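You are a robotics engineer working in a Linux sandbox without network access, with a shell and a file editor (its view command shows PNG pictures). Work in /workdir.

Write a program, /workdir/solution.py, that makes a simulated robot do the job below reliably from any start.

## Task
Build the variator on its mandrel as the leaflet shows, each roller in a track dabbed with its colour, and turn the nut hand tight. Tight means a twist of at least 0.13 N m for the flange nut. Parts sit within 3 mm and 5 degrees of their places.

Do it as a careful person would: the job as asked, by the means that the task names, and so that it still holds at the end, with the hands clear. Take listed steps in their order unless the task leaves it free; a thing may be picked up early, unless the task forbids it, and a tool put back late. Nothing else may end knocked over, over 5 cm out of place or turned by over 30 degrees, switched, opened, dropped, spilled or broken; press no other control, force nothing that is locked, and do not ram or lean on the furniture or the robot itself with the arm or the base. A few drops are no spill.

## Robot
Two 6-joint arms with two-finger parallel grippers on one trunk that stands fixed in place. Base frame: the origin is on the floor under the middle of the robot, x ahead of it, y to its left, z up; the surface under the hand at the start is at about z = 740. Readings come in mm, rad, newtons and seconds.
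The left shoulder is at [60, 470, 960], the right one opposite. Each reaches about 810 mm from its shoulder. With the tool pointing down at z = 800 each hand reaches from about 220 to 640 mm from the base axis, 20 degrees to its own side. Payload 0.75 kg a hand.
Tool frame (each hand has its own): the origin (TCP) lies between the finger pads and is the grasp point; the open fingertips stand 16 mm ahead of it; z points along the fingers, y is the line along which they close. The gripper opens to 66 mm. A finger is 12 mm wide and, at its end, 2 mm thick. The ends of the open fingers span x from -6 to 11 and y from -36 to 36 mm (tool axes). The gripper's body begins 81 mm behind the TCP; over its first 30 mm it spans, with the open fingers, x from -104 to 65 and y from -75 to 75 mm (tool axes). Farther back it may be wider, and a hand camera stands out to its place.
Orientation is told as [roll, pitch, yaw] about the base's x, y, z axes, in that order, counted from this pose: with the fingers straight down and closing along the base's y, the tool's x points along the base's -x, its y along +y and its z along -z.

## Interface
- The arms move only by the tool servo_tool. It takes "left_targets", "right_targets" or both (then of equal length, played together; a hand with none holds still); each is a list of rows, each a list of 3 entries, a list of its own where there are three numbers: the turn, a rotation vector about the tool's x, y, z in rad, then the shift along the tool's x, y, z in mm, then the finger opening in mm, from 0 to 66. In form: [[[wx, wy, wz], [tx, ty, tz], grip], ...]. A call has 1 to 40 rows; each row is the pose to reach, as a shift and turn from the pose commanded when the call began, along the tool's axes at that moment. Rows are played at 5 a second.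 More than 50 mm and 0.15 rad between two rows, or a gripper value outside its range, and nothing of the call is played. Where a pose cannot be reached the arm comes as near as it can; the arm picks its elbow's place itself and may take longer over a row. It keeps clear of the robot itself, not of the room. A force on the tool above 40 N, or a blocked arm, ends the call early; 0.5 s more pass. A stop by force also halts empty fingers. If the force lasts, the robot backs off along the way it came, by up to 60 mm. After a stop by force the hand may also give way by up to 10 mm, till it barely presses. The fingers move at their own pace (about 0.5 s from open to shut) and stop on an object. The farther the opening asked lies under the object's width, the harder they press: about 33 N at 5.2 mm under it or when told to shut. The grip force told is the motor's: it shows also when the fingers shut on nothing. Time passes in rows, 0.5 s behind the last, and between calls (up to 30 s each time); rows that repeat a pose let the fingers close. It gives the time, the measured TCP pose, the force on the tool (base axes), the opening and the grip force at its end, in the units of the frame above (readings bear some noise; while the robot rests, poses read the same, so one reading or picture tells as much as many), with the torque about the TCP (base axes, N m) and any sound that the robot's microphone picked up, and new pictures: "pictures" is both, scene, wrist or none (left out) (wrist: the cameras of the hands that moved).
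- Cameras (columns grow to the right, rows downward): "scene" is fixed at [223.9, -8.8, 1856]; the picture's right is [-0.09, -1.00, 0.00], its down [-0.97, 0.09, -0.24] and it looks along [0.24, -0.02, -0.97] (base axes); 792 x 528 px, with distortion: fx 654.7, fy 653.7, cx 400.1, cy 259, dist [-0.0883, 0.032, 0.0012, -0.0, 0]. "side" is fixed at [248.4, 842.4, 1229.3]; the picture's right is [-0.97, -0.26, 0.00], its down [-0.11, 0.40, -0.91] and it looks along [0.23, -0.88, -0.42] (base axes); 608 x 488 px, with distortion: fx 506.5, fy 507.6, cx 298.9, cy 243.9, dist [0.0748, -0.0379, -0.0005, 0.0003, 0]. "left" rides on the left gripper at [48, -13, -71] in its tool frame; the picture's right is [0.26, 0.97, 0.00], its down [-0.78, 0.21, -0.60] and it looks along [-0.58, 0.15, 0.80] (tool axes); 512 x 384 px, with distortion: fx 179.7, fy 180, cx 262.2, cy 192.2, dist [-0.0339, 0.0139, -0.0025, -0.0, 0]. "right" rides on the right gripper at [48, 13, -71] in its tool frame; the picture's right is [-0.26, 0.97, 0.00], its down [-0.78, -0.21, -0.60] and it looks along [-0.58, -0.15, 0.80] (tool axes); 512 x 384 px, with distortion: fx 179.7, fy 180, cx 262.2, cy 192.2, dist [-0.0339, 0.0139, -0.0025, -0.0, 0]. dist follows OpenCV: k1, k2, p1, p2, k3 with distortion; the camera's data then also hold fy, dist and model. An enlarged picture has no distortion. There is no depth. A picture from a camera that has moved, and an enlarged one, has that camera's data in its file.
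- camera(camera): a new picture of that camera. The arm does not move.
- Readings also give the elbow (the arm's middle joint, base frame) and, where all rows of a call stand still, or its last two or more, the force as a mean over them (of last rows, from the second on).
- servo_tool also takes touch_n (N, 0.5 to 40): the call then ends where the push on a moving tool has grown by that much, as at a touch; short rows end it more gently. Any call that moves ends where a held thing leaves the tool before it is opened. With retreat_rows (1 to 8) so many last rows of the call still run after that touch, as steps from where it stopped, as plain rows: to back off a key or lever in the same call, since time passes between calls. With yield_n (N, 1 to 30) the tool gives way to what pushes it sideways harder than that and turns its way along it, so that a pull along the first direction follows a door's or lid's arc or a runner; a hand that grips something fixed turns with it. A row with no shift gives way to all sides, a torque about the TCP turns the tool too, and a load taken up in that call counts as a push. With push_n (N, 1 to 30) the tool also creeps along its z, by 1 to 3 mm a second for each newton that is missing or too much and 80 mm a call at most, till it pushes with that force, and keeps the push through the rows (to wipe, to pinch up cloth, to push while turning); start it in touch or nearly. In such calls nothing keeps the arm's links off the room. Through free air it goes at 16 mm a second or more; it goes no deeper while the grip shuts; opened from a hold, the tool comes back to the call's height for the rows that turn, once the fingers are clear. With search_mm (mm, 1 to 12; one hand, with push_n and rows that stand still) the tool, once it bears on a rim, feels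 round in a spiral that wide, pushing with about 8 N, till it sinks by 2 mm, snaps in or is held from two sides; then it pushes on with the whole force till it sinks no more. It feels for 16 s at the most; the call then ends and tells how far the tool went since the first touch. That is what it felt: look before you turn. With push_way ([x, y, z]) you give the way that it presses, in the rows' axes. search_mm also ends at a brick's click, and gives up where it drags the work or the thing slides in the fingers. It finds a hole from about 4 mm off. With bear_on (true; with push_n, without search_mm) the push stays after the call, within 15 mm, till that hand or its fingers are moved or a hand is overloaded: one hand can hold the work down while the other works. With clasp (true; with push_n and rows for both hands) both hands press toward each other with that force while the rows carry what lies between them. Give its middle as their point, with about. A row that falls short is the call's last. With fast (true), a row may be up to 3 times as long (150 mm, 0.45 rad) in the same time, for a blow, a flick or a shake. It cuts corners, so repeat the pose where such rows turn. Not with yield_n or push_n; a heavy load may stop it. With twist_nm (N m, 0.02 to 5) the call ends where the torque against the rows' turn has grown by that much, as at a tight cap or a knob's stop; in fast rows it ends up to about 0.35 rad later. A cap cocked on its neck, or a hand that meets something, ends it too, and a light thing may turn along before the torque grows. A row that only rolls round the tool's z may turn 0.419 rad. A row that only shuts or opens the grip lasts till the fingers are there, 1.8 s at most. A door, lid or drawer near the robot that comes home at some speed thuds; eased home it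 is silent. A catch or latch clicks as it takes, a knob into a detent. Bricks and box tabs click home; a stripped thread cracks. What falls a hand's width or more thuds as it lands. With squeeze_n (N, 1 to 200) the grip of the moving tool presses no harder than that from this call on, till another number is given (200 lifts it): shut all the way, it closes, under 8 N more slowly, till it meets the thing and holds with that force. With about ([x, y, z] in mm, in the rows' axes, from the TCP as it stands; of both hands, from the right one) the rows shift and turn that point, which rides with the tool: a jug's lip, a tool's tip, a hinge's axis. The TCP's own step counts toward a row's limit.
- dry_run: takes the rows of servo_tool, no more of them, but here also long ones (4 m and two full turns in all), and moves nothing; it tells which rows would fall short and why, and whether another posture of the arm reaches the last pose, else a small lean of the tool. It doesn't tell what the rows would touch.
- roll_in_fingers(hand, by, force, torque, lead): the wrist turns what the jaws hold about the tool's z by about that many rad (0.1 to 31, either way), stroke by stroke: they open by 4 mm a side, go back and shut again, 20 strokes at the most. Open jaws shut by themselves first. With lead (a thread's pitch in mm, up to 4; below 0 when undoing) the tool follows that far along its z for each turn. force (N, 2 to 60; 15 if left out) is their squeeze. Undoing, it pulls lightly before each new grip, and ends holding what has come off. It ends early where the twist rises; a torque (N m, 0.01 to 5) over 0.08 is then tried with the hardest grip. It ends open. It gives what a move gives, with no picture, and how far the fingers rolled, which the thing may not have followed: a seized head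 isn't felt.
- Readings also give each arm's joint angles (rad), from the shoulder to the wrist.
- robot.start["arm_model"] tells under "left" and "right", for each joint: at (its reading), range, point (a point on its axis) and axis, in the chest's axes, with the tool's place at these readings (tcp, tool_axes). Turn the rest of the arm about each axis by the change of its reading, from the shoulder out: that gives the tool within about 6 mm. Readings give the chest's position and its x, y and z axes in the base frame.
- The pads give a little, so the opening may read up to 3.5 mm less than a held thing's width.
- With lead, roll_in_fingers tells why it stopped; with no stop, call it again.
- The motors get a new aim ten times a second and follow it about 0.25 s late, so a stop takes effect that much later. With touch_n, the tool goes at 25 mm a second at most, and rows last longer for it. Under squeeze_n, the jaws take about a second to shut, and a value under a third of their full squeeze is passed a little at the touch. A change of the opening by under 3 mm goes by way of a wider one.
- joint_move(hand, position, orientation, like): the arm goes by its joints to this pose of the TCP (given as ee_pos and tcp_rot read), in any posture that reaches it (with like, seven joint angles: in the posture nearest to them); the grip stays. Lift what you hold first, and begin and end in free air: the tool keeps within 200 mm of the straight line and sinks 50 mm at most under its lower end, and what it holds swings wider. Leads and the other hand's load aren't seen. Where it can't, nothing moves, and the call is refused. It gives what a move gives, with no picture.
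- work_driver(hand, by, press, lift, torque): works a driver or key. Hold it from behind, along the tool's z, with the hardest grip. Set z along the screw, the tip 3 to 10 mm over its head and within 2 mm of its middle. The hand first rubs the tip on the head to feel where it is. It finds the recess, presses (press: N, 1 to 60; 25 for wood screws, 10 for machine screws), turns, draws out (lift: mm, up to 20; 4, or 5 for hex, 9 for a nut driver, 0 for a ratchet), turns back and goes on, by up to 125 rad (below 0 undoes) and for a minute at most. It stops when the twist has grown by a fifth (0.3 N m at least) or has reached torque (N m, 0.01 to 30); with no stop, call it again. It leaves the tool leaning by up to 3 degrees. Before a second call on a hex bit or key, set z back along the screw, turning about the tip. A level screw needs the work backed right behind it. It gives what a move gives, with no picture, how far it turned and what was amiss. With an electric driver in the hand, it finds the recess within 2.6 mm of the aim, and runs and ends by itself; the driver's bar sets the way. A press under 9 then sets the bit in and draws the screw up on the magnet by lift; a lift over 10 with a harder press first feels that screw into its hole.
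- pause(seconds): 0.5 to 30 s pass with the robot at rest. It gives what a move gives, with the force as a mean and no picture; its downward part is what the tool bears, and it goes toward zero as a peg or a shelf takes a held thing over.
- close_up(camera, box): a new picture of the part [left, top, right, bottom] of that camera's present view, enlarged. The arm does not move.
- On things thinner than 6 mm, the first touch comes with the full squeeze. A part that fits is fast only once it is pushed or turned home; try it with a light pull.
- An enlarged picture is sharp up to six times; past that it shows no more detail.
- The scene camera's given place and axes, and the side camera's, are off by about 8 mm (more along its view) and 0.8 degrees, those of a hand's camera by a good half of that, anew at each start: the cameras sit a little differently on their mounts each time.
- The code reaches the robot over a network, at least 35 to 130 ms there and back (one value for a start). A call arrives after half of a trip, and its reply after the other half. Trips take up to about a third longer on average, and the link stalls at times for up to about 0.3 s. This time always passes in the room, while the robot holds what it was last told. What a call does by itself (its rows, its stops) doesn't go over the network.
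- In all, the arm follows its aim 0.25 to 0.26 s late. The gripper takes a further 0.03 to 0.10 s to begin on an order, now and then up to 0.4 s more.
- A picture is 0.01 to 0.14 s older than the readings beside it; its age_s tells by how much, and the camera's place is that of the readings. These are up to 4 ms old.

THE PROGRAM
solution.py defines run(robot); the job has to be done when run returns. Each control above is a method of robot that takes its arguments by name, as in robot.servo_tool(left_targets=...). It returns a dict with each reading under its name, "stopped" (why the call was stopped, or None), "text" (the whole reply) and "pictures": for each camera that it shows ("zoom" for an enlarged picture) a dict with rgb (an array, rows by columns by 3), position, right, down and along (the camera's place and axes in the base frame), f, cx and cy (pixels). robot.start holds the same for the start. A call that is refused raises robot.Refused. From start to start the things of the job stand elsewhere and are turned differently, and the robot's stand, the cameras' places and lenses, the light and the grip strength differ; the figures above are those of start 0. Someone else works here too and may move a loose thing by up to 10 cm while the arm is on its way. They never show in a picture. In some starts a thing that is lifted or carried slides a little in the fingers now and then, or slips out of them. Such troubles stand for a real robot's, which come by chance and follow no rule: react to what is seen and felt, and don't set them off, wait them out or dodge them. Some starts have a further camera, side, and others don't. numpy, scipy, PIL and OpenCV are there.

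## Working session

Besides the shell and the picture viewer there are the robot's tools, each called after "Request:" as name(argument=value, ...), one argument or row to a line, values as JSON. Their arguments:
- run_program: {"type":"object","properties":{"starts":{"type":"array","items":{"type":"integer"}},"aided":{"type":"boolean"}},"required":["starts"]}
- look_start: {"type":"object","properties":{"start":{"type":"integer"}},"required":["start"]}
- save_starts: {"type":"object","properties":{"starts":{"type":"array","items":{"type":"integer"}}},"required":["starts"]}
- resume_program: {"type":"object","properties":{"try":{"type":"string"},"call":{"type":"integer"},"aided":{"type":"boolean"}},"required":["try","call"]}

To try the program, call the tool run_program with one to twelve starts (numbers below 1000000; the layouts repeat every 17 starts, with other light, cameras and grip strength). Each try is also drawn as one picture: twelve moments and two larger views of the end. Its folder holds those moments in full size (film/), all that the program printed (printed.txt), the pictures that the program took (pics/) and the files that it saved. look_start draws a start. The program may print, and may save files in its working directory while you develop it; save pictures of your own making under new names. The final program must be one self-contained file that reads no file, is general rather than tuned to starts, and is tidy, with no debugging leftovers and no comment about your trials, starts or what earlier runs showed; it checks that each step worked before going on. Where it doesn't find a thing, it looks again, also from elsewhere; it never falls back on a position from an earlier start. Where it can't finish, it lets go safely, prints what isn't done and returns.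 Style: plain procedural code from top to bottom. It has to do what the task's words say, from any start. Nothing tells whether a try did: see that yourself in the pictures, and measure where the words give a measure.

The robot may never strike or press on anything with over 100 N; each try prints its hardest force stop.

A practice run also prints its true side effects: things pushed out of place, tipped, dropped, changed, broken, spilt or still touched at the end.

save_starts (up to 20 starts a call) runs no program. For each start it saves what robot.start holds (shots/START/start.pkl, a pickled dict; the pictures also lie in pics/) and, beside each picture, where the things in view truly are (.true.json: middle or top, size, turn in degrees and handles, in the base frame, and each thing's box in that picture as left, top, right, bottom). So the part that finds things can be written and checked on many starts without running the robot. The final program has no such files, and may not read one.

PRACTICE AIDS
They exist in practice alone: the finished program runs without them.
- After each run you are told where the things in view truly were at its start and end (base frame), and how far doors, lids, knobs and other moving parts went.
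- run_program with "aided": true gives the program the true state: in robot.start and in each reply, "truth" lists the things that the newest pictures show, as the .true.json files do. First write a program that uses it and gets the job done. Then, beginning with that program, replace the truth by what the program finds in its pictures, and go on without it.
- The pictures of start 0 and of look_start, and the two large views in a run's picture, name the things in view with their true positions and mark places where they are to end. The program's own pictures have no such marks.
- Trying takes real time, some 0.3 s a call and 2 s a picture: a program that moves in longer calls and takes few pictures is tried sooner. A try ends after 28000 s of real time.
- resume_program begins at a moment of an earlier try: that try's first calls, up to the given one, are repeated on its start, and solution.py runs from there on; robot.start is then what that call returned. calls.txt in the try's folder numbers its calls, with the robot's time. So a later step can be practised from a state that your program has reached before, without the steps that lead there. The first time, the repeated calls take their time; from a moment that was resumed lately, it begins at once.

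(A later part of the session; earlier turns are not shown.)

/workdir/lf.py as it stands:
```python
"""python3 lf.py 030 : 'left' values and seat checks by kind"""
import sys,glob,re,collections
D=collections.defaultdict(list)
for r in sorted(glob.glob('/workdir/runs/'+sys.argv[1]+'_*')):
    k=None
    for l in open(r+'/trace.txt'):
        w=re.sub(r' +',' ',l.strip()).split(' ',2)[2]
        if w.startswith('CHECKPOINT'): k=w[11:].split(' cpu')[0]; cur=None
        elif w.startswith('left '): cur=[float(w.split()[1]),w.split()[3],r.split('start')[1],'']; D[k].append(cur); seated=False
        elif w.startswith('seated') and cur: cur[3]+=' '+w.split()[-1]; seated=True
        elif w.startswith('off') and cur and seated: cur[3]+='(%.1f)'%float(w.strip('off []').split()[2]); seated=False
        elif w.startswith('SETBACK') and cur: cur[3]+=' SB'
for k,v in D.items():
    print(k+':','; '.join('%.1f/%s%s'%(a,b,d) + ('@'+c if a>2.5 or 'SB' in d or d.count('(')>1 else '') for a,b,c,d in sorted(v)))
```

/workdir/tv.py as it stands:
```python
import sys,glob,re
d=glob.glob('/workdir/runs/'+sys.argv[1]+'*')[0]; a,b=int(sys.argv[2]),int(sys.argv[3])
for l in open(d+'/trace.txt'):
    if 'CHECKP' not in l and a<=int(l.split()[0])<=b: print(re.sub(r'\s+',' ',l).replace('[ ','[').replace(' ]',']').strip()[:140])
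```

```bash
cd /workdir && python3 lf.py 031
```

```text
copper shim: 3.3/1 0.79(0.1)@113; 3.7/1 0.77(0.0)@112; 3.7/2 0.78(-0.1)@104; 4.0/1 0.73(0.2)@114; 4.1/2 0.71(0.5)@105; 4.7/1 0.89(0.6)@109; 4.7/2 0.84(0.4)@116; 5.7/3 0.75(0.1)@102; 5.7/3 0.81(-0.1)@103; 5.8/3 0.88(0.9)@111; 5.9/3 0.75(0.0)@117; 8.8/3 0.7(-0.0)@106
boss: -0.2/0 0.79(0.3); -0.1/0 0.76(0.1); -0.1/0 0.71(0.1); 0.0/0 0.69(0.5); 0.2/0 0.79(0.6); 0.2/0 0.77(0.4); 0.2/0 0.8(0.6); 0.4/0 0.78(0.6); 0.4/0 0.76(0.1); 0.5/0 0.76(0.5); 0.6/0 0.72(0.6); 5.5/0 0.77(0.8)@105
red ring: 0.4/1 0.66(1.4); 0.7/2 0.73(0.6); 1.3/2 0.72(0.7); 1.5/2 0.63(0.3); 1.5/2 0.73(0.6); 1.8/2 0.72(0.9); 1.9/1 0.56(0.5); 2.3/3 0.76(0.3); 2.9/4 0.76(0.5)@116; 3.7/3 0.77(-0.3)@102; 3.7/5 0.82(0.6)@111; 4.4/0 0.78(0.6)@109; 43.7/3@102; 44.3/0@109; 45.5/3@102; 45.9/3@102; 47.3/3@102; 48.2/3@102
sliding pulley face: -0.3/0 0.76(0.0); -0.1/0 0.76(0.1); 0.1/0 0.74(-0.0); 0.1/0 0.77(-0.3); 0.2/0 0.74(0.0); 0.3/0 0.78(0.4); 0.4/0 0.78(0.2); 0.5/0 0.67(0.2); 0.5/0 0.77(0.3); 0.7/0 0.75(0.2); 0.9/0 0.73(0.7); 1.1/0 0.76(0.3); 12.0/0@116; 14.6/0@109; 39.5/0@102; 40.3/0@109; 40.8/0@109; 41.4/0@109; 41.4/0@102; 42.4/0@109; 42.6/0@109; 42.6/0@109
roller: -1.0/2 0.61(-0.3); -0.7/5 0.52(0.9); 0.0/4 0.64(-0.7); 0.1/0 0.86(0.1); 0.4/1 0.67(-1.9); 0.4/4 0.88(-0.6); 0.5/4 0.73(2.9) 0.72(-1.4)@103; 0.6/2 0.78(2.4); 0.6/3 0.68(-0.6); 0.7/3 0.75(-1.0); 0.7/5 0.78(-0.2); 0.7/5 0.72(-0.8); 0.8/2 0.75(-0.4); 0.8/1 0.89(-0.2); 0.8/5 0.74(-0.8); 0.8/1 0.85(-0.1); 0.8/2 0.75(-0.7); 0.8/5 0.63(0.1); 0.8/3 0.72(1.3); 0.9/1 0.56(-1.6); 0.9/2 0.57(-0.6); 0.9/2 0.67(-0.4); 0.9/3 0.67(-0.3); 1.1/2 0.83(-0.3); 1.2/2 0.69(2.2); 1.2/2 0.78(-0.6); 1.3/2 0.7(-0.2); 1.5/4 0.79(-2.6) 0.85(-0.8)@117; 1.6/2 0.85(-0.5); 1.6/2 0.62(-0.9); 1.7/5 0.64(-0.4); 1.7/5 0.77(-0.2); 1.7/2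 0.87(-0.6); 1.7/2 0.9(-0.5); 1.7/2 0.87(-0.7); 1.7/3 0.71(-0.8); 1.8/2 0.67(-0.4); 1.8/2 0.73(-1.1); 1.9/4 0.65(1.8); 1.9/3 0.75(-1.1); 2.0/2 0.69(-0.5); 2.0/3 0.78(1.3); 2.0/3 0.73(0.2); 2.0/4 0.51(0.1); 2.2/3 0.72(-0.4); 2.2/3 0.8(-0.6); 2.2/3 0.86(-0.4); 2.3/3 0.89(-0.9); 2.3/3 0.72(0.5); 2.4/3 0.78(-0.2); 2.4/4 0.71(0.9); 2.4/4 0.89(-0.6); 2.5/3 0.7(-0.7); 2.7/3 0.64(-0.7)@113; 2.7/3 0.67(1.2)@104; 2.8/2 0.62(0.8)@109; 2.8/4 0.9(-0.8)@111; 2.9/3 0.63(-0.2)@109; 3.0/3 0.67(-0.4)@113; 3.1/3 0.89(-0.3)@112; 3.1/3 0.62(0.2)@106; 3.1/5 0.79(-0.4)@113; 3.2/4 0.64(-1.3)@113; 3.4/4 0.79(-0.5)@104; 3.5/4 0.7(-0.5)@105; 3.6/3 0.75(-0.5)@102; 3.6/5 0.68(2.9) 0.64(-0.8)@105; 3.8/4 0.88(3.8) 0.55(-1.6)@104; 4.2/4 0.87(-0.1)@104; 4.4/4 0.88(-0.5)@109; 4.5/4 0.74(-0.6)@112; 6.7/2@103; 7.3/2@103; 7.6/4@103; 7.7/2@103; 7.8/3@103; 7.9/3@103; 7.9/3@103; 8.0/4@103; 8.1/5@103; 8.1/5@103; 8.2/5@103; 8.2/4@103; 8.3/3@103; 8.3/5@103; 8.3/3@103; 8.3/5@103; 8.3/5@103; 8.4/5@103; 8.4/5@103; 8.4/5@103; 8.5/4@103; 8.6/4@103; 9.4/3@103; 12.9/5@103; 15.6/4@103; 15.6/3@103; 15.6/3@103; 15.7/3 SB@103; 15.7/4@103; 15.8/4@103; 15.8/4@103; 15.8/3@103; 15.8/3@103; 15.8/4@103; 15.8/3@103; 15.9/4 SB@103; 15.9/3@103; 16.0/4@103; 16.0/3@103; 16.1/4@103; 16.1/3@103
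ramp plate: -0.0/0 0.82(0.1); 7.0/0 0.75(-0.8)@117; 10.0/0 0.18(-1.0) 0.61(10.1) 0.62(10.1) SB@111; 10.0/0 0.82(-0.6)@111; 10.8/0 0.78(0.1)@109; 12.7/0 0.83(-0.3)@113; 12.7/0 0.82(-0.0)@116; 12.7/0 0.81(-0.5)@106; 13.1/0 0.82(-0.3)@102; 13.2/0 0.78(-0.2)@105; 13.4/0 0.76(0.2)@112; 13.4/0 0.78(0.6)@104; 26.0/0@106; 27.3/0@105
nylon slider: -2.7/2 0.81(-0.4); -2.5/1 0.75(-0.3); -2.4/0 0.62(0.4); -2.4/2 0.75(0.1); -2.2/1 0.8(-0.5); -2.2/0 0.61(1.7) 0.62(-1.3)@112; -1.9/1 0.82(-0.4); -1.9/0 0.76(0.1); -1.8/0 0.71(-0.7); -1.8/2 0.76(-1.1); -1.8/1 0.78(0.0); -1.7/2 0.66(-0.8); -1.6/1 0.66(-0.1); -1.6/0 0.85(-0.1); -1.2/1 0.74(0.3); -1.1/2 0.66(-0.1); -1.1/2 0.71(-0.5); -1.1/3 0.72(-0.8); -1.0/2 0.75(-0.1); -1.0/3 0.3(-0.4) 0.22(0.4) 0.63(-0.3) SB@105; -0.9/2 0.75(1.0); -0.8/1 0.69(-0.2); -0.6/2 0.66(0.0); -0.6/1 0.82(-0.6); -0.2/4 0.77(0.2); 0.2/1 0.77(-0.1); 0.5/3 0.74(-0.6); 0.9/3 0.72(-0.3); 1.5/4 0.73(0.6); 2.4/3 0.71(-0.6); 3.1/2 0.6(-0.4) 0.48(0.2) 0.68(-0.5)@116; 4.2/3@113; 4.4/4@111; 4.4/2@116; 4.6/2@116; 4.7/2@116; 4.9/2@116; 5.2/2@111; 5.4/3@102; 5.6/2@111; 5.8/4@111; 6.2/5@111; 6.4/5@105; 6.9/5@111; 7.0/3@111; 7.1/2@105; 7.2/3@111; 7.5/5@105; 7.5/2@105; 7.5/2@111; 7.6/3@111; 8.2/2@105; 8.3/3@111; 8.4/3@111; 8.4/4@111; 8.4/5@105; 8.9/5@105; 9.4/5@105; 12.5/3@105; 12.8/5@105; 13.5/2@105; 14.7/4@111; 15.6/3@111
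starter gear: -0.7/0 0.6(-0.3); -0.6/0 0.73(-0.3); -0.1/0 0.71(0.2); -0.1/0 0.68(-0.4); 0.0/0 0.73(0.2); 0.1/0 0.67(0.1); 0.2/0 0.63(0.2); 2.7/0 0.73(-0.2)@113; 3.1/0 0.65(-0.2)@106; 3.3/0 0.69(0.2)@102
washer: -0.7/0 0.79(-0.7); -0.6/0 0.81(0.1); 3.5/5 0.64(-0.2)@117; 3.8/4 0.75(-0.5)@116; 4.2/5 0.79(-0.4)@106; 4.2/5 0.84(-0.1)@105; 4.4/5 0.78(-0.6)@113; 4.4/5 0.79(-0.1)@109; 4.5/5 0.81(0.2)@102; 4.8/5 0.8(-0.4)@112; 8.7/5@112; 10.1/5@109
flange nut: -1.7/0 0.7(0.0); -1.6/0 0.68(0.2); -0.8/0 0.81(0.5); -0.8/0 0.7(-0.4); -0.7/0 0.78(-0.5); -0.6/0 0.59(-1.4); -0.0/0 0.71(-0.4); 0.2/0 0.78(0.6); 0.4/0 0.72(1.0); 0.8/0 0.64(-0.6)
```

```bash
cd /workdir && grep -n "left -2.2" runs/031_start112/trace.txt; cat nt.py | head -60; grep -n "MOVE\|PUT\|spin" runs/031_start112/trace.txt | grep -i "slider\|spin"
```

```text
"""python3 nt.py rundir tagprefix [cols w] [n1,n2..] -> pics/m.png : the notes of a run, with the fitted edges drawn"""
from dv import *
def load_notes(run):
    out=[]; f=open(run+'/notes.pkl','rb')
    while True:
        try: out.append(pickle.load(f))
        except EOFError: return out
def view_of(run,d):
    v=dict(d['view']); rgb=cv2.imread(run+'/v%03d.png'%d['n'])[...,::-1]
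    v['rgb']=make_view(dict(rgb=rgb,f=1,cx=0,cy=0),None)['rgb']; v['sharp']=rgb
    v['fingers']=[(fingers_shape(v['width']),v['tool'],-0.8)]
    return v
def sheet(ims,cols,w,out='/workdir/pics/m.png'):
    h=w*3//4; ims=[cv2.resize(i,(w,h),interpolation=cv2.INTER_AREA) for i in ims]
    ims+=[np.zeros((h,w,3),np.uint8)]*(-len(ims)%cols)
    cv2.imwrite(out,np.vstack([np.hstack(ims[k:k+cols]) for k in range(0,len(ims),cols)]))
def drawn(run,d,marks=True):
    v=view_of(run,d); v['name']=''
    items=[(THINGS[i]['shape'],T) for i,T in d['items']]
    rest=[(t['shape'],T) for t,T in zip(THINGS,d['things']) if T is not None and all(np.linalg.norm(T[:3,3]-U[:3,3])>6 or t['shape'] is not m for m,U in items)]
    im=np.ascontiguousarray(v['sharp'][...,::-1])
    for m,T in items*marks:
        X,D=seen_edges(v,m,T,rest+[it for it in items if it[1] is not T])
        if len(X)==0: continue
        u,n,_=edge_lines(v,apply(T,X),D@T[:3,:3].T); o,w=match_edges(v,u,n,1.0)
        for p,ww in zip(u,w): cv2.circle(im,tuple((p*16).astype(int)),18,(0,255,0) if ww>0.4 else (255,0,255),-1,cv2.LINE_AA,4)
    cv2.putText(im,'%s %d %s %s'%(run.split('start')[-1],d['n'],d['tag'][:22],np.round(np.max(d['score']),2)),(3,22),0,0.8,(0,0,255),2)
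    return im
exec(open('/workdir/dev/z_log.py').read().split('def say')[0])
def rd(run): return sorted(glob.glob('/workdir/runs/*'+run))[-1]
def load_ck(run,k=-1):
    restore(pickle.load(open(sorted(glob.glob(run+'/ck*.pkl'))[k],'rb')))
def log_views(run,ns=None):
    V={}
    for d in load_log(run):
        if d['tag']!='close_up': take_in(d); continue
        n=int(d['files']['zoom'][1:4])
        if ns is None or n in ns:
            p=dict(d['pictures']['zoom'],rgb=cv2.imread(run+'/'+d['files']['zoom'])[...,::-1]); V[n]=dict(hand_view(d['args']['camera'],p),n=n,sharp=p['rgb'],name=str(n))
    return V
SV=[1,2,3,4,*range(8,24),*range(27,39)]
if __name__=='__main__':
    ims=[]
    for run in sys.argv[1].split(','):
        run=sorted(glob.glob('/workdir/runs/*'+run))[-1]
        N=[d for d in load_notes(run) if d['tag'].startswith(sys.argv[2])]
        if len(sys.argv)>5: N=[d for d in N if d['n'] in eval(sys.argv[5]+',')]
        ims+=[drawn(run,d) for d in N]
    print(len(ims)); sheet(ims,int(sys.argv[3]),int(sys.argv[4]))
212: 313   529 spin left -83.85 of -83.85
258: 366   616 spin left -61.3 of -61.3
298: 401   679 spin right -62.17 of -62.17
341: 443   736 spin left -48.26 of -48.26
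417: 526   881 MOVE nylon slider right 13.41 1 30
425: 534   894 PUT nylon slider right True 13. 4 26
453: 562   929 MOVE nylon slider left 16.07 1 30
462: 574   954 PUT nylon slider left True 10.94 0 26
494: 594   983 MOVE nylon slider right 24.37 2 24.9
505: 612  1015 PUT nylon slider right False 21.98 0 20.9
510: 619  1026 MOVE nylon slider left 10.74 1 30
519: 631  1049 PUT nylon slider left True 10.75 2 26
```

```bash
cd /workdir && python3 tv.py 031_start112 562 665
```

```text
562 929 seated nylon slider v150 0.77
562 929 off [-0.44 -0.3 0.21 0.69 0.45 -1.53]
562 929 MOVE nylon slider left 16.07 1 30
565 943 loose nylon slider v151 0.76
565 943 moved [-0.09 -0.09 0.03 -0.01 0.03 -0.05]
568 947 settled [0.65 -2.25 2.11] [-9.5 13.7 5.5]
571 950 settled [0.74 -1.04 0.48] [-3.9 4.7 3.8]
572 952 closed 17.1 for 18
574 954 held nylon slider v152 0.65
574 954 slid [-1.32 0.71 3.65 0.9 12.54 0.11] width 17.1
574 954 PUT nylon slider left True 10.94 0 26
576 962 held nylon slider v153 0.71
576 962 slid [-0.94 0.32 1.77 -0.59 -0.14 -0.03] width 17.1
577 962 work mandrel v154 0.7
577 962 off [-0.23 -0.4 -0.21 -0.03 0.02 0.02]
577 962 work sliding pulley face v154 0.74
577 962 off [-0.05 0.57 0.02 0.03 -0.36 0.17]
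577 962 work ramp plate v154 0.76
577 962 off [-0.01 0.45 -0.19 0.14 -0.25 3.36]
580 966 settled [-0.56 0.8 0.18] [1.8 -2.3 3.3]
583 970 settled [0.59 -0.45 -1.12] [-2.3 1.3 2.4]
584 971 crept to [0.71 -0.91 8.6] force [2.4 -2. 3.1]
585 972 crept to [0.91 -0.32 -0.49] force [0.9 -2.4 5.6]
586 974 crept to [0.71 0.12 -2.18] force [-2.4 0.5 5.8]
586 974 left -2.18 lift 0
589 976 work mandrel v155 0.73
589 976 off [-0.42 -0.17 -0.09 -0.04 0.02 0.07]
589 976 work sliding pulley face v155 0.69
589 976 off [-0.06 0.11 0.14 -0.06 0.09 -0.56]
589 976 work ramp plate v155 0.59
589 976 off [0.14 -0.46 0.09 -0.17 0. -6.21]
590 976 seated nylon slider v156 0.61
590 976 off [-2.33 2.18 1.66 -0.99 0.79 0.34]
593 983 work mandrel v157 0.7
593 983 off [0.68 -0.13 0.21 -0. 0.03 0.03]
593 983 work sliding pulley face v157 0.73
593 983 off [-0.12 0.25 0.13 0.21 0.12 0.29]
593 983 work ramp plate v157 0.71
593 983 off [0.07 -0.07 0.17 -0.08 0.07 5.22]
594 983 seated nylon slider v158 0.62
594 983 off [-1.78 0.73 -1.3 -0.05 -1.25 -1.13]
594 983 MOVE nylon slider right 24.37 2 24.9
597 996 loose nylon slider v159 0.69
597 996 moved [-0.26 -0.2 0.05 0.05 -0.09 0.35]
600 1000 settled [1.79 0.52 1.59] [-4.6 -2. 3.3]
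603 1004 settled [0.97 0.17 1.87] [-7. -3.2 3.7]
606 1008 settled [1.95 0.67 1.85] [-7.1 -3.6 2.4]
609 1012 settled [0.61 -0.65 0.43] [1.5 -0.3 3.2]
610 1013 closed 12.5 for 12.9
612 1015 held nylon slider v160 0.72
612 1015 slid [-0.52 0.17 -0.45 -0.42 0.05 -1.09] width 12.5
612 1015 PUT nylon slider right False 21.98 0 20.9
614 1019 held nylon slider v161 0.73
614 1019 slid [0.17 0.04 -0.09 0.08 0.08 0.12] width 12.5
617 1023 settled [0.19 -0.08 0.22] [0. 0.3 3.8]
619 1026 MOVE nylon slider left 10.74 1 30
622 1038 loose nylon slider v162 0.71
622 1038 moved [0.85 -0.43 0.04 -0.05 0.05 -0.56]
625 1042 settled [-0.76 -1.34 -0.15] [1.6 -2.7 2.]
628 1046 settled [-0.01 -0.7 1.18] [-2.5 4. 2.6]
629 1047 closed 16.9 for 18
631 1049 held nylon slider v163 0.74
631 1049 slid [-0.78 0.23 -0.24 0.41 -0.3 0.48] width 16.9
631 1049 PUT nylon slider left True 10.75 2 26
633 1055 held nylon slider v164 0.73
633 1055 slid [-0.36 0.13 0.88 -0.49 -0.94 -0.35] width 16.9
634 1055 work sliding pulley face v165 0.83
634 1055 off [-0.38 0.13 -0.4 -0.04 0.19 -0.11]
634 1055 work ramp plate v165 0.81
634 1055 off [-0.07 -0.11 -0.22 0.06 0.2 0.03]
637 1059 settled [0.03 -0.53 -0.01] [1.4 -1.3 3.4]
638 1060 crept to [-0.84 0.88 7.94] force [-0.3 0. 3.7]
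639 1062 crept to [-0.1 -0.83 -1.77] force [2.2 -2.6 6.8]
639 1062 left -1.77 lift 2
642 1065 work sliding pulley face v166 0.76
642 1065 off [0.81 -0.37 -0.24 0.03 0.05 -3.19]
642 1065 work ramp plate v166 0.75
642 1065 off [-0.48 0.08 0.08 -0.09 -0.22 4.18]
643 1065 seated nylon slider v167 0.76
643 1065 off [0.58 1.34 -1.1 -0.77 -0.76 0.46]
643 1065 MOVE starter gear right 13.81 1 53.7
646 1076 loose starter gear v168 0.64
646 1076 moved [-0.17 -0.66 0.1 -0.06 -0.02 -0.13]
649 1080 settled [1.14 1.39 -0.39] [-5.5 -4.5 3.5]
652 1084 settled [1.34 0.32 2.23] [-5.8 -4.9 2.2]
655 1088 settled [-0.49 -0.62 -1.3] [1.3 0.6 3.]
656 1090 closed 39.2 for 41.7
658 1091 held starter gear v169 0.72
658 1091 slid [-0.77 0.12 -0.42 -0.24 -0.06 0.38] width 39.2
658 1091 PUT starter gear right True 11.94 0 49.7
660 1098 held starter gear v170 0.7
660 1098 slid [0.07 -0.04 0.06 0.1 0.05 0.1] width 39.2
661 1098 work sliding pulley face v171 0.63
661 1098 off [0.13 -1.06 -0.16 -0.32 -0.52 -4.72]
661 1098 work ramp plate v171 0.76
661 1098 off [-0.19 -0.33 -0.02 0. 0.09 -0.31]
664 1102 settled [0.21 -1.2 -0.56] [1.5 1.6 3.3]
```

```bash
cd /workdir && python3 nt.py 031_start112 "" 4 480 "152,153,156,158,157,165,166,171"
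```

```text
13
```

View /workdir/pics/m.png

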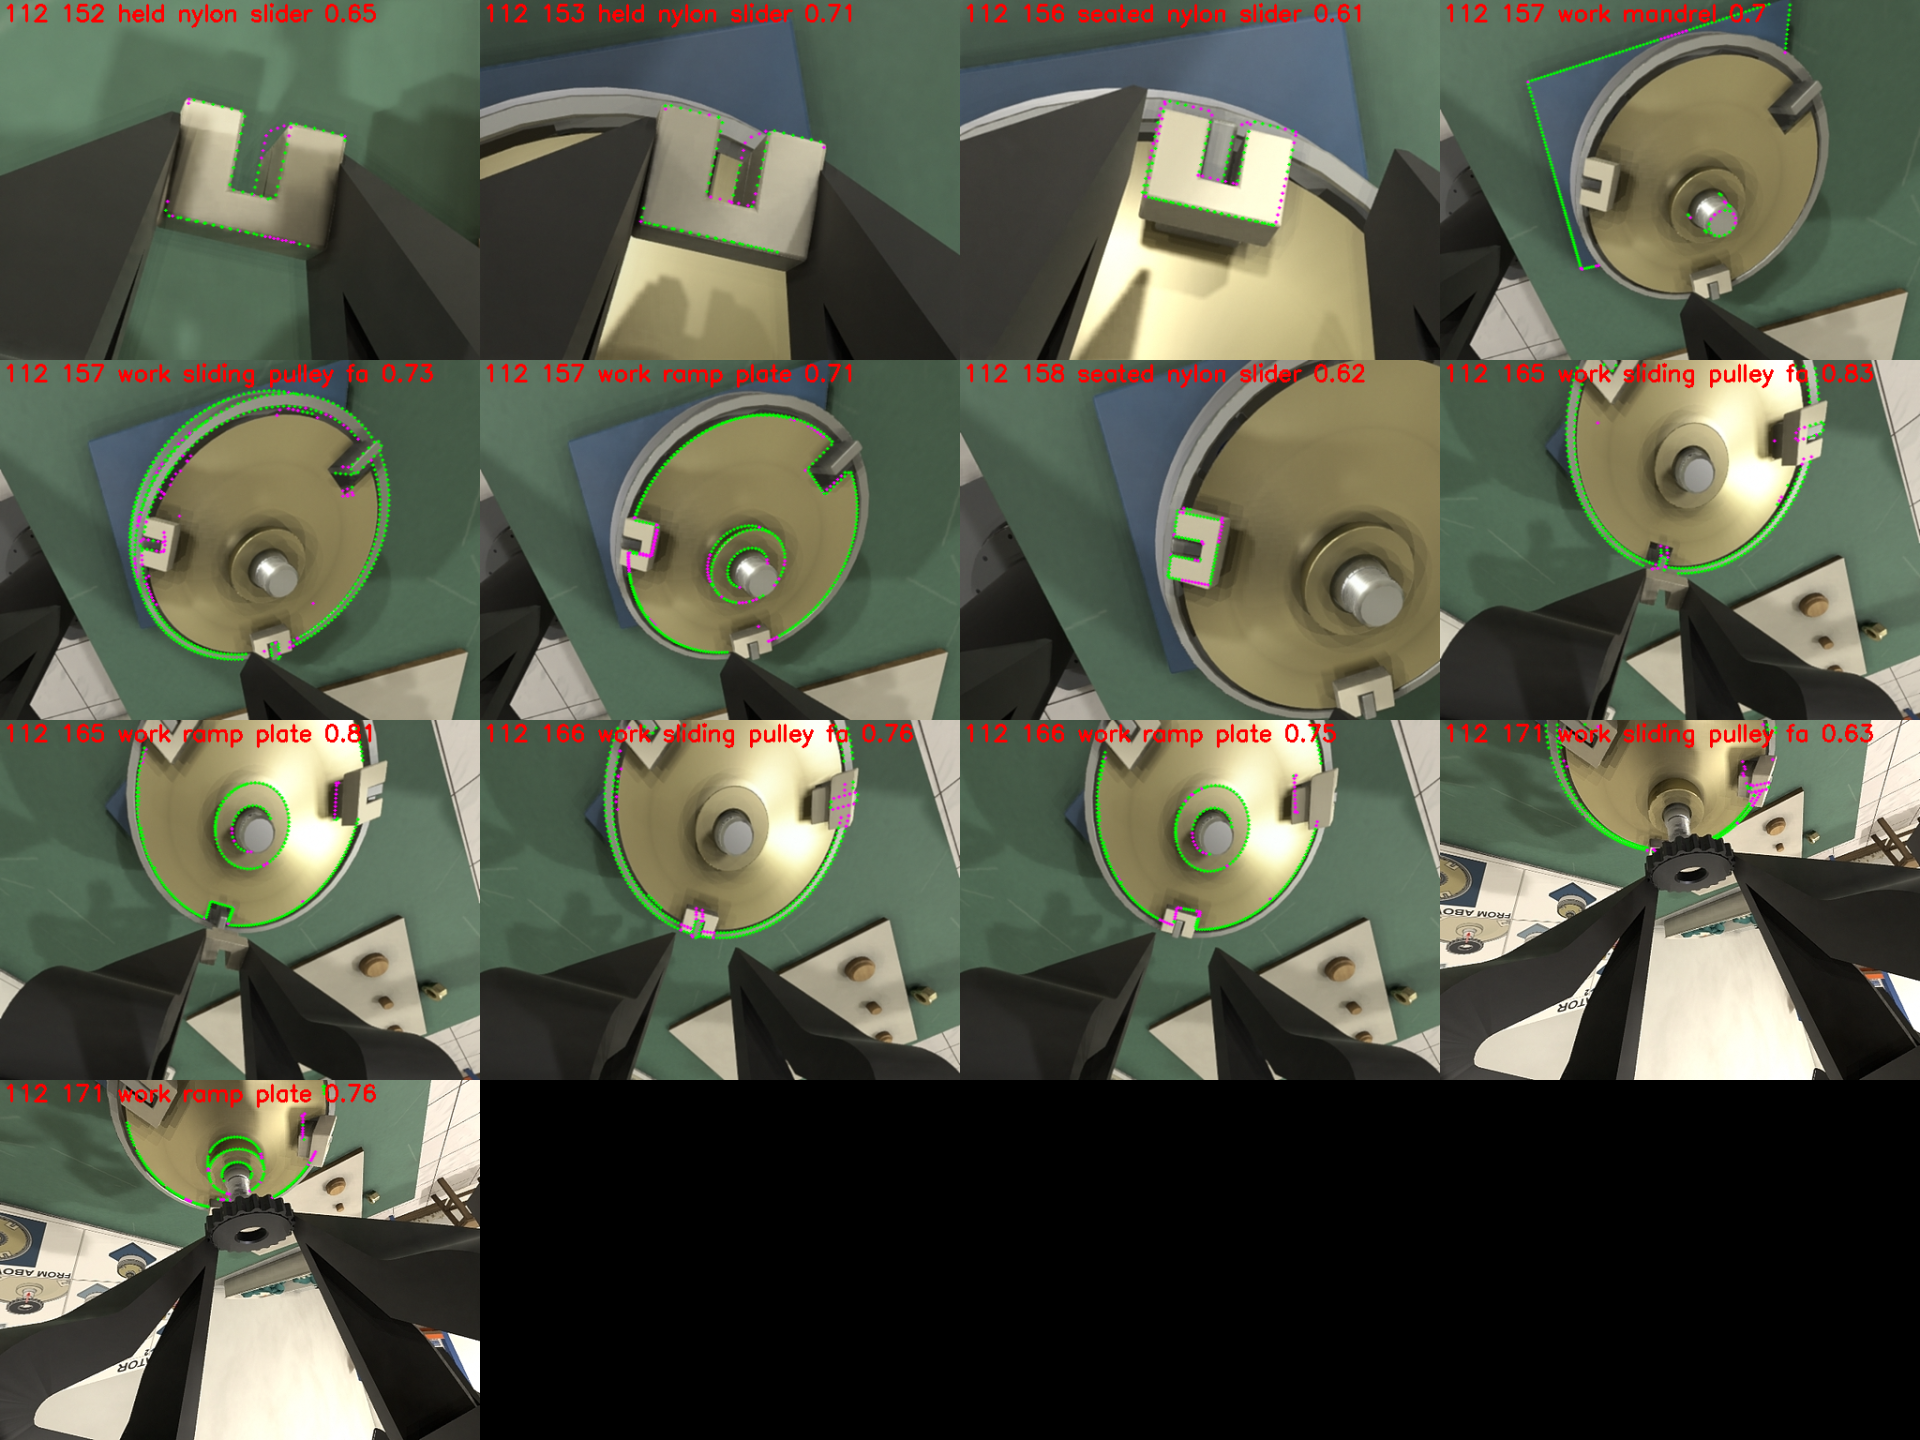

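```bash
cd /workdir && grep "MOVE\|PUT\|spin\|left [0-9-].* lift\|SETB" runs/031_start103/trace.txt | sed -n '14,200p' | awk '{$2="";print}' | cut -c1-60 | paste -sd'|' | fold -w 4000; cat jl.py
```

```text
259  PUT roller right False 23.38 0 22|266  MOVE roller left 12.37 1 26|275  PUT roller left True 12.33 5 22|286  left 0.77 lift 5|290  MOVE roller right 27.91 2 26|299  PUT roller right False 27.4 0 22|306  MOVE roller left 14.94 1 26|309  MOVE roller left 14.94 1 26|317  PUT roller left True 16.49 4 17.4|331  left 0.53 lift 4|339  MOVE roller None 31.52 0 None|339  spin left 70.7 of 75.41|352  MOVE roller right 25.83 2 26|364  PUT roller right False 24.82 0 22|371  MOVE roller left 12.35 1 26|380  PUT roller left True 12.31 3 17.4|400  left 1.74 lift 3|404  MOVE roller None 30.04 0 None|404  spin left 66.36 of 66.36|424  SETBACK the hand met something on its way down|426  MOVE roller None 30.04 0 None|426  spin left 66.63 of 66.63|439  MOVE roller right 24.04 2 26|448  PUT roller right False 23.75 0 22|455  MOVE roller left 12.58 1 26|467  PUT roller left True 12.31 5 22|486  left 8.38 lift 5|505  left 8.09 lift 5|508  PUT roller left True 12.34 5 22|530  left 8.14 lift 5|543  left 8.43 lift 5|546  PUT roller left True 11.48 2 22|559  left 7.7 lift 2|575  left 6.71 lift 2|594  left 7.35 lift 2|597  PUT roller left True 12.02 4 22|607  left 7.58 lift 4|610  PUT roller left True 12.32 5 22|626  left 8.15 lift 5|642  left 8.38 lift 5|645  PUT roller left True 12.31 5 22|652  left 8.34 lift 5|674  left 8.32 lift 5|696  left 12.92 lift 5|699  PUT roller left True 11.8 3 22|702  PUT roller left True 12.13 2 22|725  left -1. lift 2|729  MOVE roller right 24.73 2 26|738  PUT roller right False 24.41 0 22|748  MOVE roller left 13.25 1 26|751  MOVE roller left 13.29 1 26|759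  PUT roller left True 12.46 3 22|770  left 0.84 lift 3|774  MOVE roller None 30.03 0 None|774  spin left 82.56 of 82.56|794  SETBACK the hand met something on its way down|796  MOVE roller None 29.73 0 None|796  spin left 82.96 of 82.96|821  MOVE roller right 23.73 2 26|833  PUT roller right False 23.42 0 22|843  MOVE roller left 12.28 1 26|846  MOVE roller left 12.28 1 26|860  PUT roller left True 12. 2 17.4|863  PUT roller left True 12.02 4 22|873  left 8.54 lift 4|876  PUT roller left True 12.14 4 22|889  left 8.24 lift 4|905  left 8.58 lift 4|927  left 7.95 lift 4|930  PUT roller left True 13.22 5 22|952  left 8.26 lift 5|955  PUT roller left True 16.77 1 17.4|976  SETBACK the hand met something on its way down|978  PUT roller left None inf None None|987  MOVE roller None 18.4 0 None|987  spin left 50.02 of 50.02|997  MOVE roller left 12.1 1 26|1005  PUT roller left True 12.31 3 17.4|1028  left 7.9 lift 3|1044  left 8.26 lift 3|1047  PUT roller left True 12.36 3 17.4|1066  left 8.32 lift 3|1079  left 9.37 lift 3|1089  left 7.94 lift 3|1111  left 7.82 lift 3|1114  PUT roller left True 12.32 3 17.4|1136  left 15.94 lift 3|1139  PUT roller left True 12.68 4 17.4|1161  left 15.76 lift 4|1183  left 15.97 lift 4|1205  left 15.73 lift 4|1227  left 15.82 lift 4|1249  left 15.77 lift 4|1271  left 15.56 lift 4|1293  left 16.12 lift 4|1315  left 15.91 lift 4|1320  SETBACK the roller does not go down|1325  MOVE roller left 12.41 1 26|1333  PUT roller left True 12.56 3 17.4|1355  left 16. lift 3|1377  left 16.15 lift 3|1399  left 15.63 lift 3|1421  left 15.81 lift 3|1443  left 15.84 lift 3|1465  left 15.6 lift 3|1487  left 15.79 lift 3|1509  left 15.73 lift 3|1514  SETBACK the roller does not go down
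"""python3 jl.py RUN first last : joint-level log"""
from nt import *
run=rd(sys.argv[1]); a,b=int(sys.argv[2]),int(sys.argv[3]); load_ck(run)
L=load_log(run); off=0
first=int(open(run+'/trace.txt').readline().split()[0]) if L[1]['call']==1 and 'resum' in open(run+'/solution.py').read().split('def run')[-1] else 0
last={}
for d in L:
    if d['tag']=='close_up': continue
    take_in(d)
    for h in HANDS:
        rows=d['args'].get(h+'_targets')
        q=ARM[h]['q']
        if rows and a<=d['call']<=b:
            D=pose(rows[-1][1],turn(rows[-1][0])); dq=inverse(h,forward(h,last[h])@D)-last[h]
            opts={k:v for k,v in d['args'].items() if not k.endswith('targets') and k!='push_way'}
            f=lambda x,p=1:np.array2string(np.asarray(x,float),precision=p,suppress_small=True,floatmode='fixed',max_line_width=200)
            print(d['call'],h[0],len(rows),'cmd',f(dq*1000),'got',f((q-last[h])*1000),'p',f(here(h)[:3,3]),'F',f(d[h+'_ft_force'],0),'w',d[h+'_width'],opts or '',d['stopped'] or '')
        last[h]=q
```

```bash
cd /workdir && python3 tv.py 031_start103 455 530 | grep -v "work\|off"; python3 nt.py 031_start103 "" 1 100 >/dev/null; grep "held roller\|work sliding" runs/031_start103/trace.txt | awk '$1>465 && $1<530 || $1>1130 && $1<1165 || $1>400 && $1<425'
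```

```text
455 767 MOVE roller left 12.58 1 26
458 780 loose roller v134 0.76
458 780 moved [2.55 2.07 0.04 -0.04 -0.06 0.41]
461 784 settled [-0.29 1.83 -2.36] [1.6 -1.4 3.9]
464 788 settled [-1.4 0.39 -0.97] [0.9 -0.5 3.2]
465 789 closed 12.9 for 14
467 791 held roller v135 0.77
467 791 slid [-0.31 -0.09 0.09 -0.44 0. -0.11] width 12.9
467 791 PUT roller left True 12.31 5 22
469 796 held roller v136 0.63
469 796 slid [-0.17 -0.06 0.1 0.2 0. 0.74] width 12.9
473 801 settled [0.11 1.14 -0.77] [1. -0.6 2.7]
476 804 settled [-0.88 0.89 -1.78] [0. 0.1 2.6]
479 808 settled [0.74 -0.65 1.02] [-2.5 1.5 2.6]
482 811 settled [1.31 -0.62 1.12] [-12.3 6.5 3.]
485 815 settled [0.29 0.13 1.11] [2.2 -1.3 3.4]
486 816 crept to [1.57 -1.36 8.38] force [2.4 -1.5 6.5]
486 816 left 8.38 lift 5
488 818 held roller v138 0.58
488 818 slid [0.09 -0. -0.09 0.07 0. -0.05] width 12.9
492 822 settled [0.07 1.54 0.51] [3. -1.1 3.2]
495 826 settled [1.57 1.62 -0.18] [1.8 -1.5 3.6]
498 829 settled [1.32 -0.08 1.31] [-5. 2. 3.1]
501 833 settled [0.91 -0.18 1.21] [-4.4 2.2 3.4]
504 836 settled [0.63 -0.05 -1.08] [2. -1.8 3.]
505 838 crept to [1.96 -1.15 8.09] force [2.5 0.8 6.5]
505 838 left 8.09 lift 5
507 839 held roller v140 0.62
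507 839 slid [0.1 0. -0.05 0.08 -0. -0.21] width 12.9
508 839 PUT roller left True 12.34 5 22
510 842 held roller v142 0.76
510 842 slid [0.11 0.03 -0.09 0.13 -0. -0.43] width 12.9
514 846 settled [-2.16 1.23 -4.54] [4.4 -1.8 3.8]
517 849 settled [-0.09 1.44 -5.13] [-7.4 3.2 8.8]
520 853 settled [-1.42 2. -2.93] [10.4 -5.9 7.4]
523 856 settled [-1.17 -0.7 -4.74] [-1. 1.1 6.7]
526 860 settled [-0.22 -0.24 -4.84] [-10.1 5.3 7.9]
529 863 settled [1.9 0.53 1.05] [-1.3 1. 1.6]
530 865 crept to [0.61 -1.37 8.14] force [-7.5 2.5 7.]
530 865 left 8.14 lift 5
 403   691 work sliding pulley face v126 0.6
 406   694 work sliding pulley face v128 0.61
 467   791 held roller v135 0.77
 469   796 held roller v136 0.63
 470   796 work sliding pulley face v137 0.52
 488   818 held roller v138 0.58
 489   818 work sliding pulley face v139 0.32
 507   839 held roller v140 0.62
 508   839 work sliding pulley face v141 0.55
 510   842 held roller v142 0.76
 511   842 work sliding pulley face v143 0.51
1138  1614 held roller v242 0.64
1139  1614 work sliding pulley face v243 0.7
1141  1617 held roller v244 0.57
1142  1617 work sliding pulley face v245 0.69
1163  1642 held roller v246 0.6
1164  1642 work sliding pulley face v247 0.68
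```

```bash
cd /workdir && python3 nt.py 031_start103 "" 3 640 "128,136,137,139,141,143,242,243,245"
```

```text
16
```

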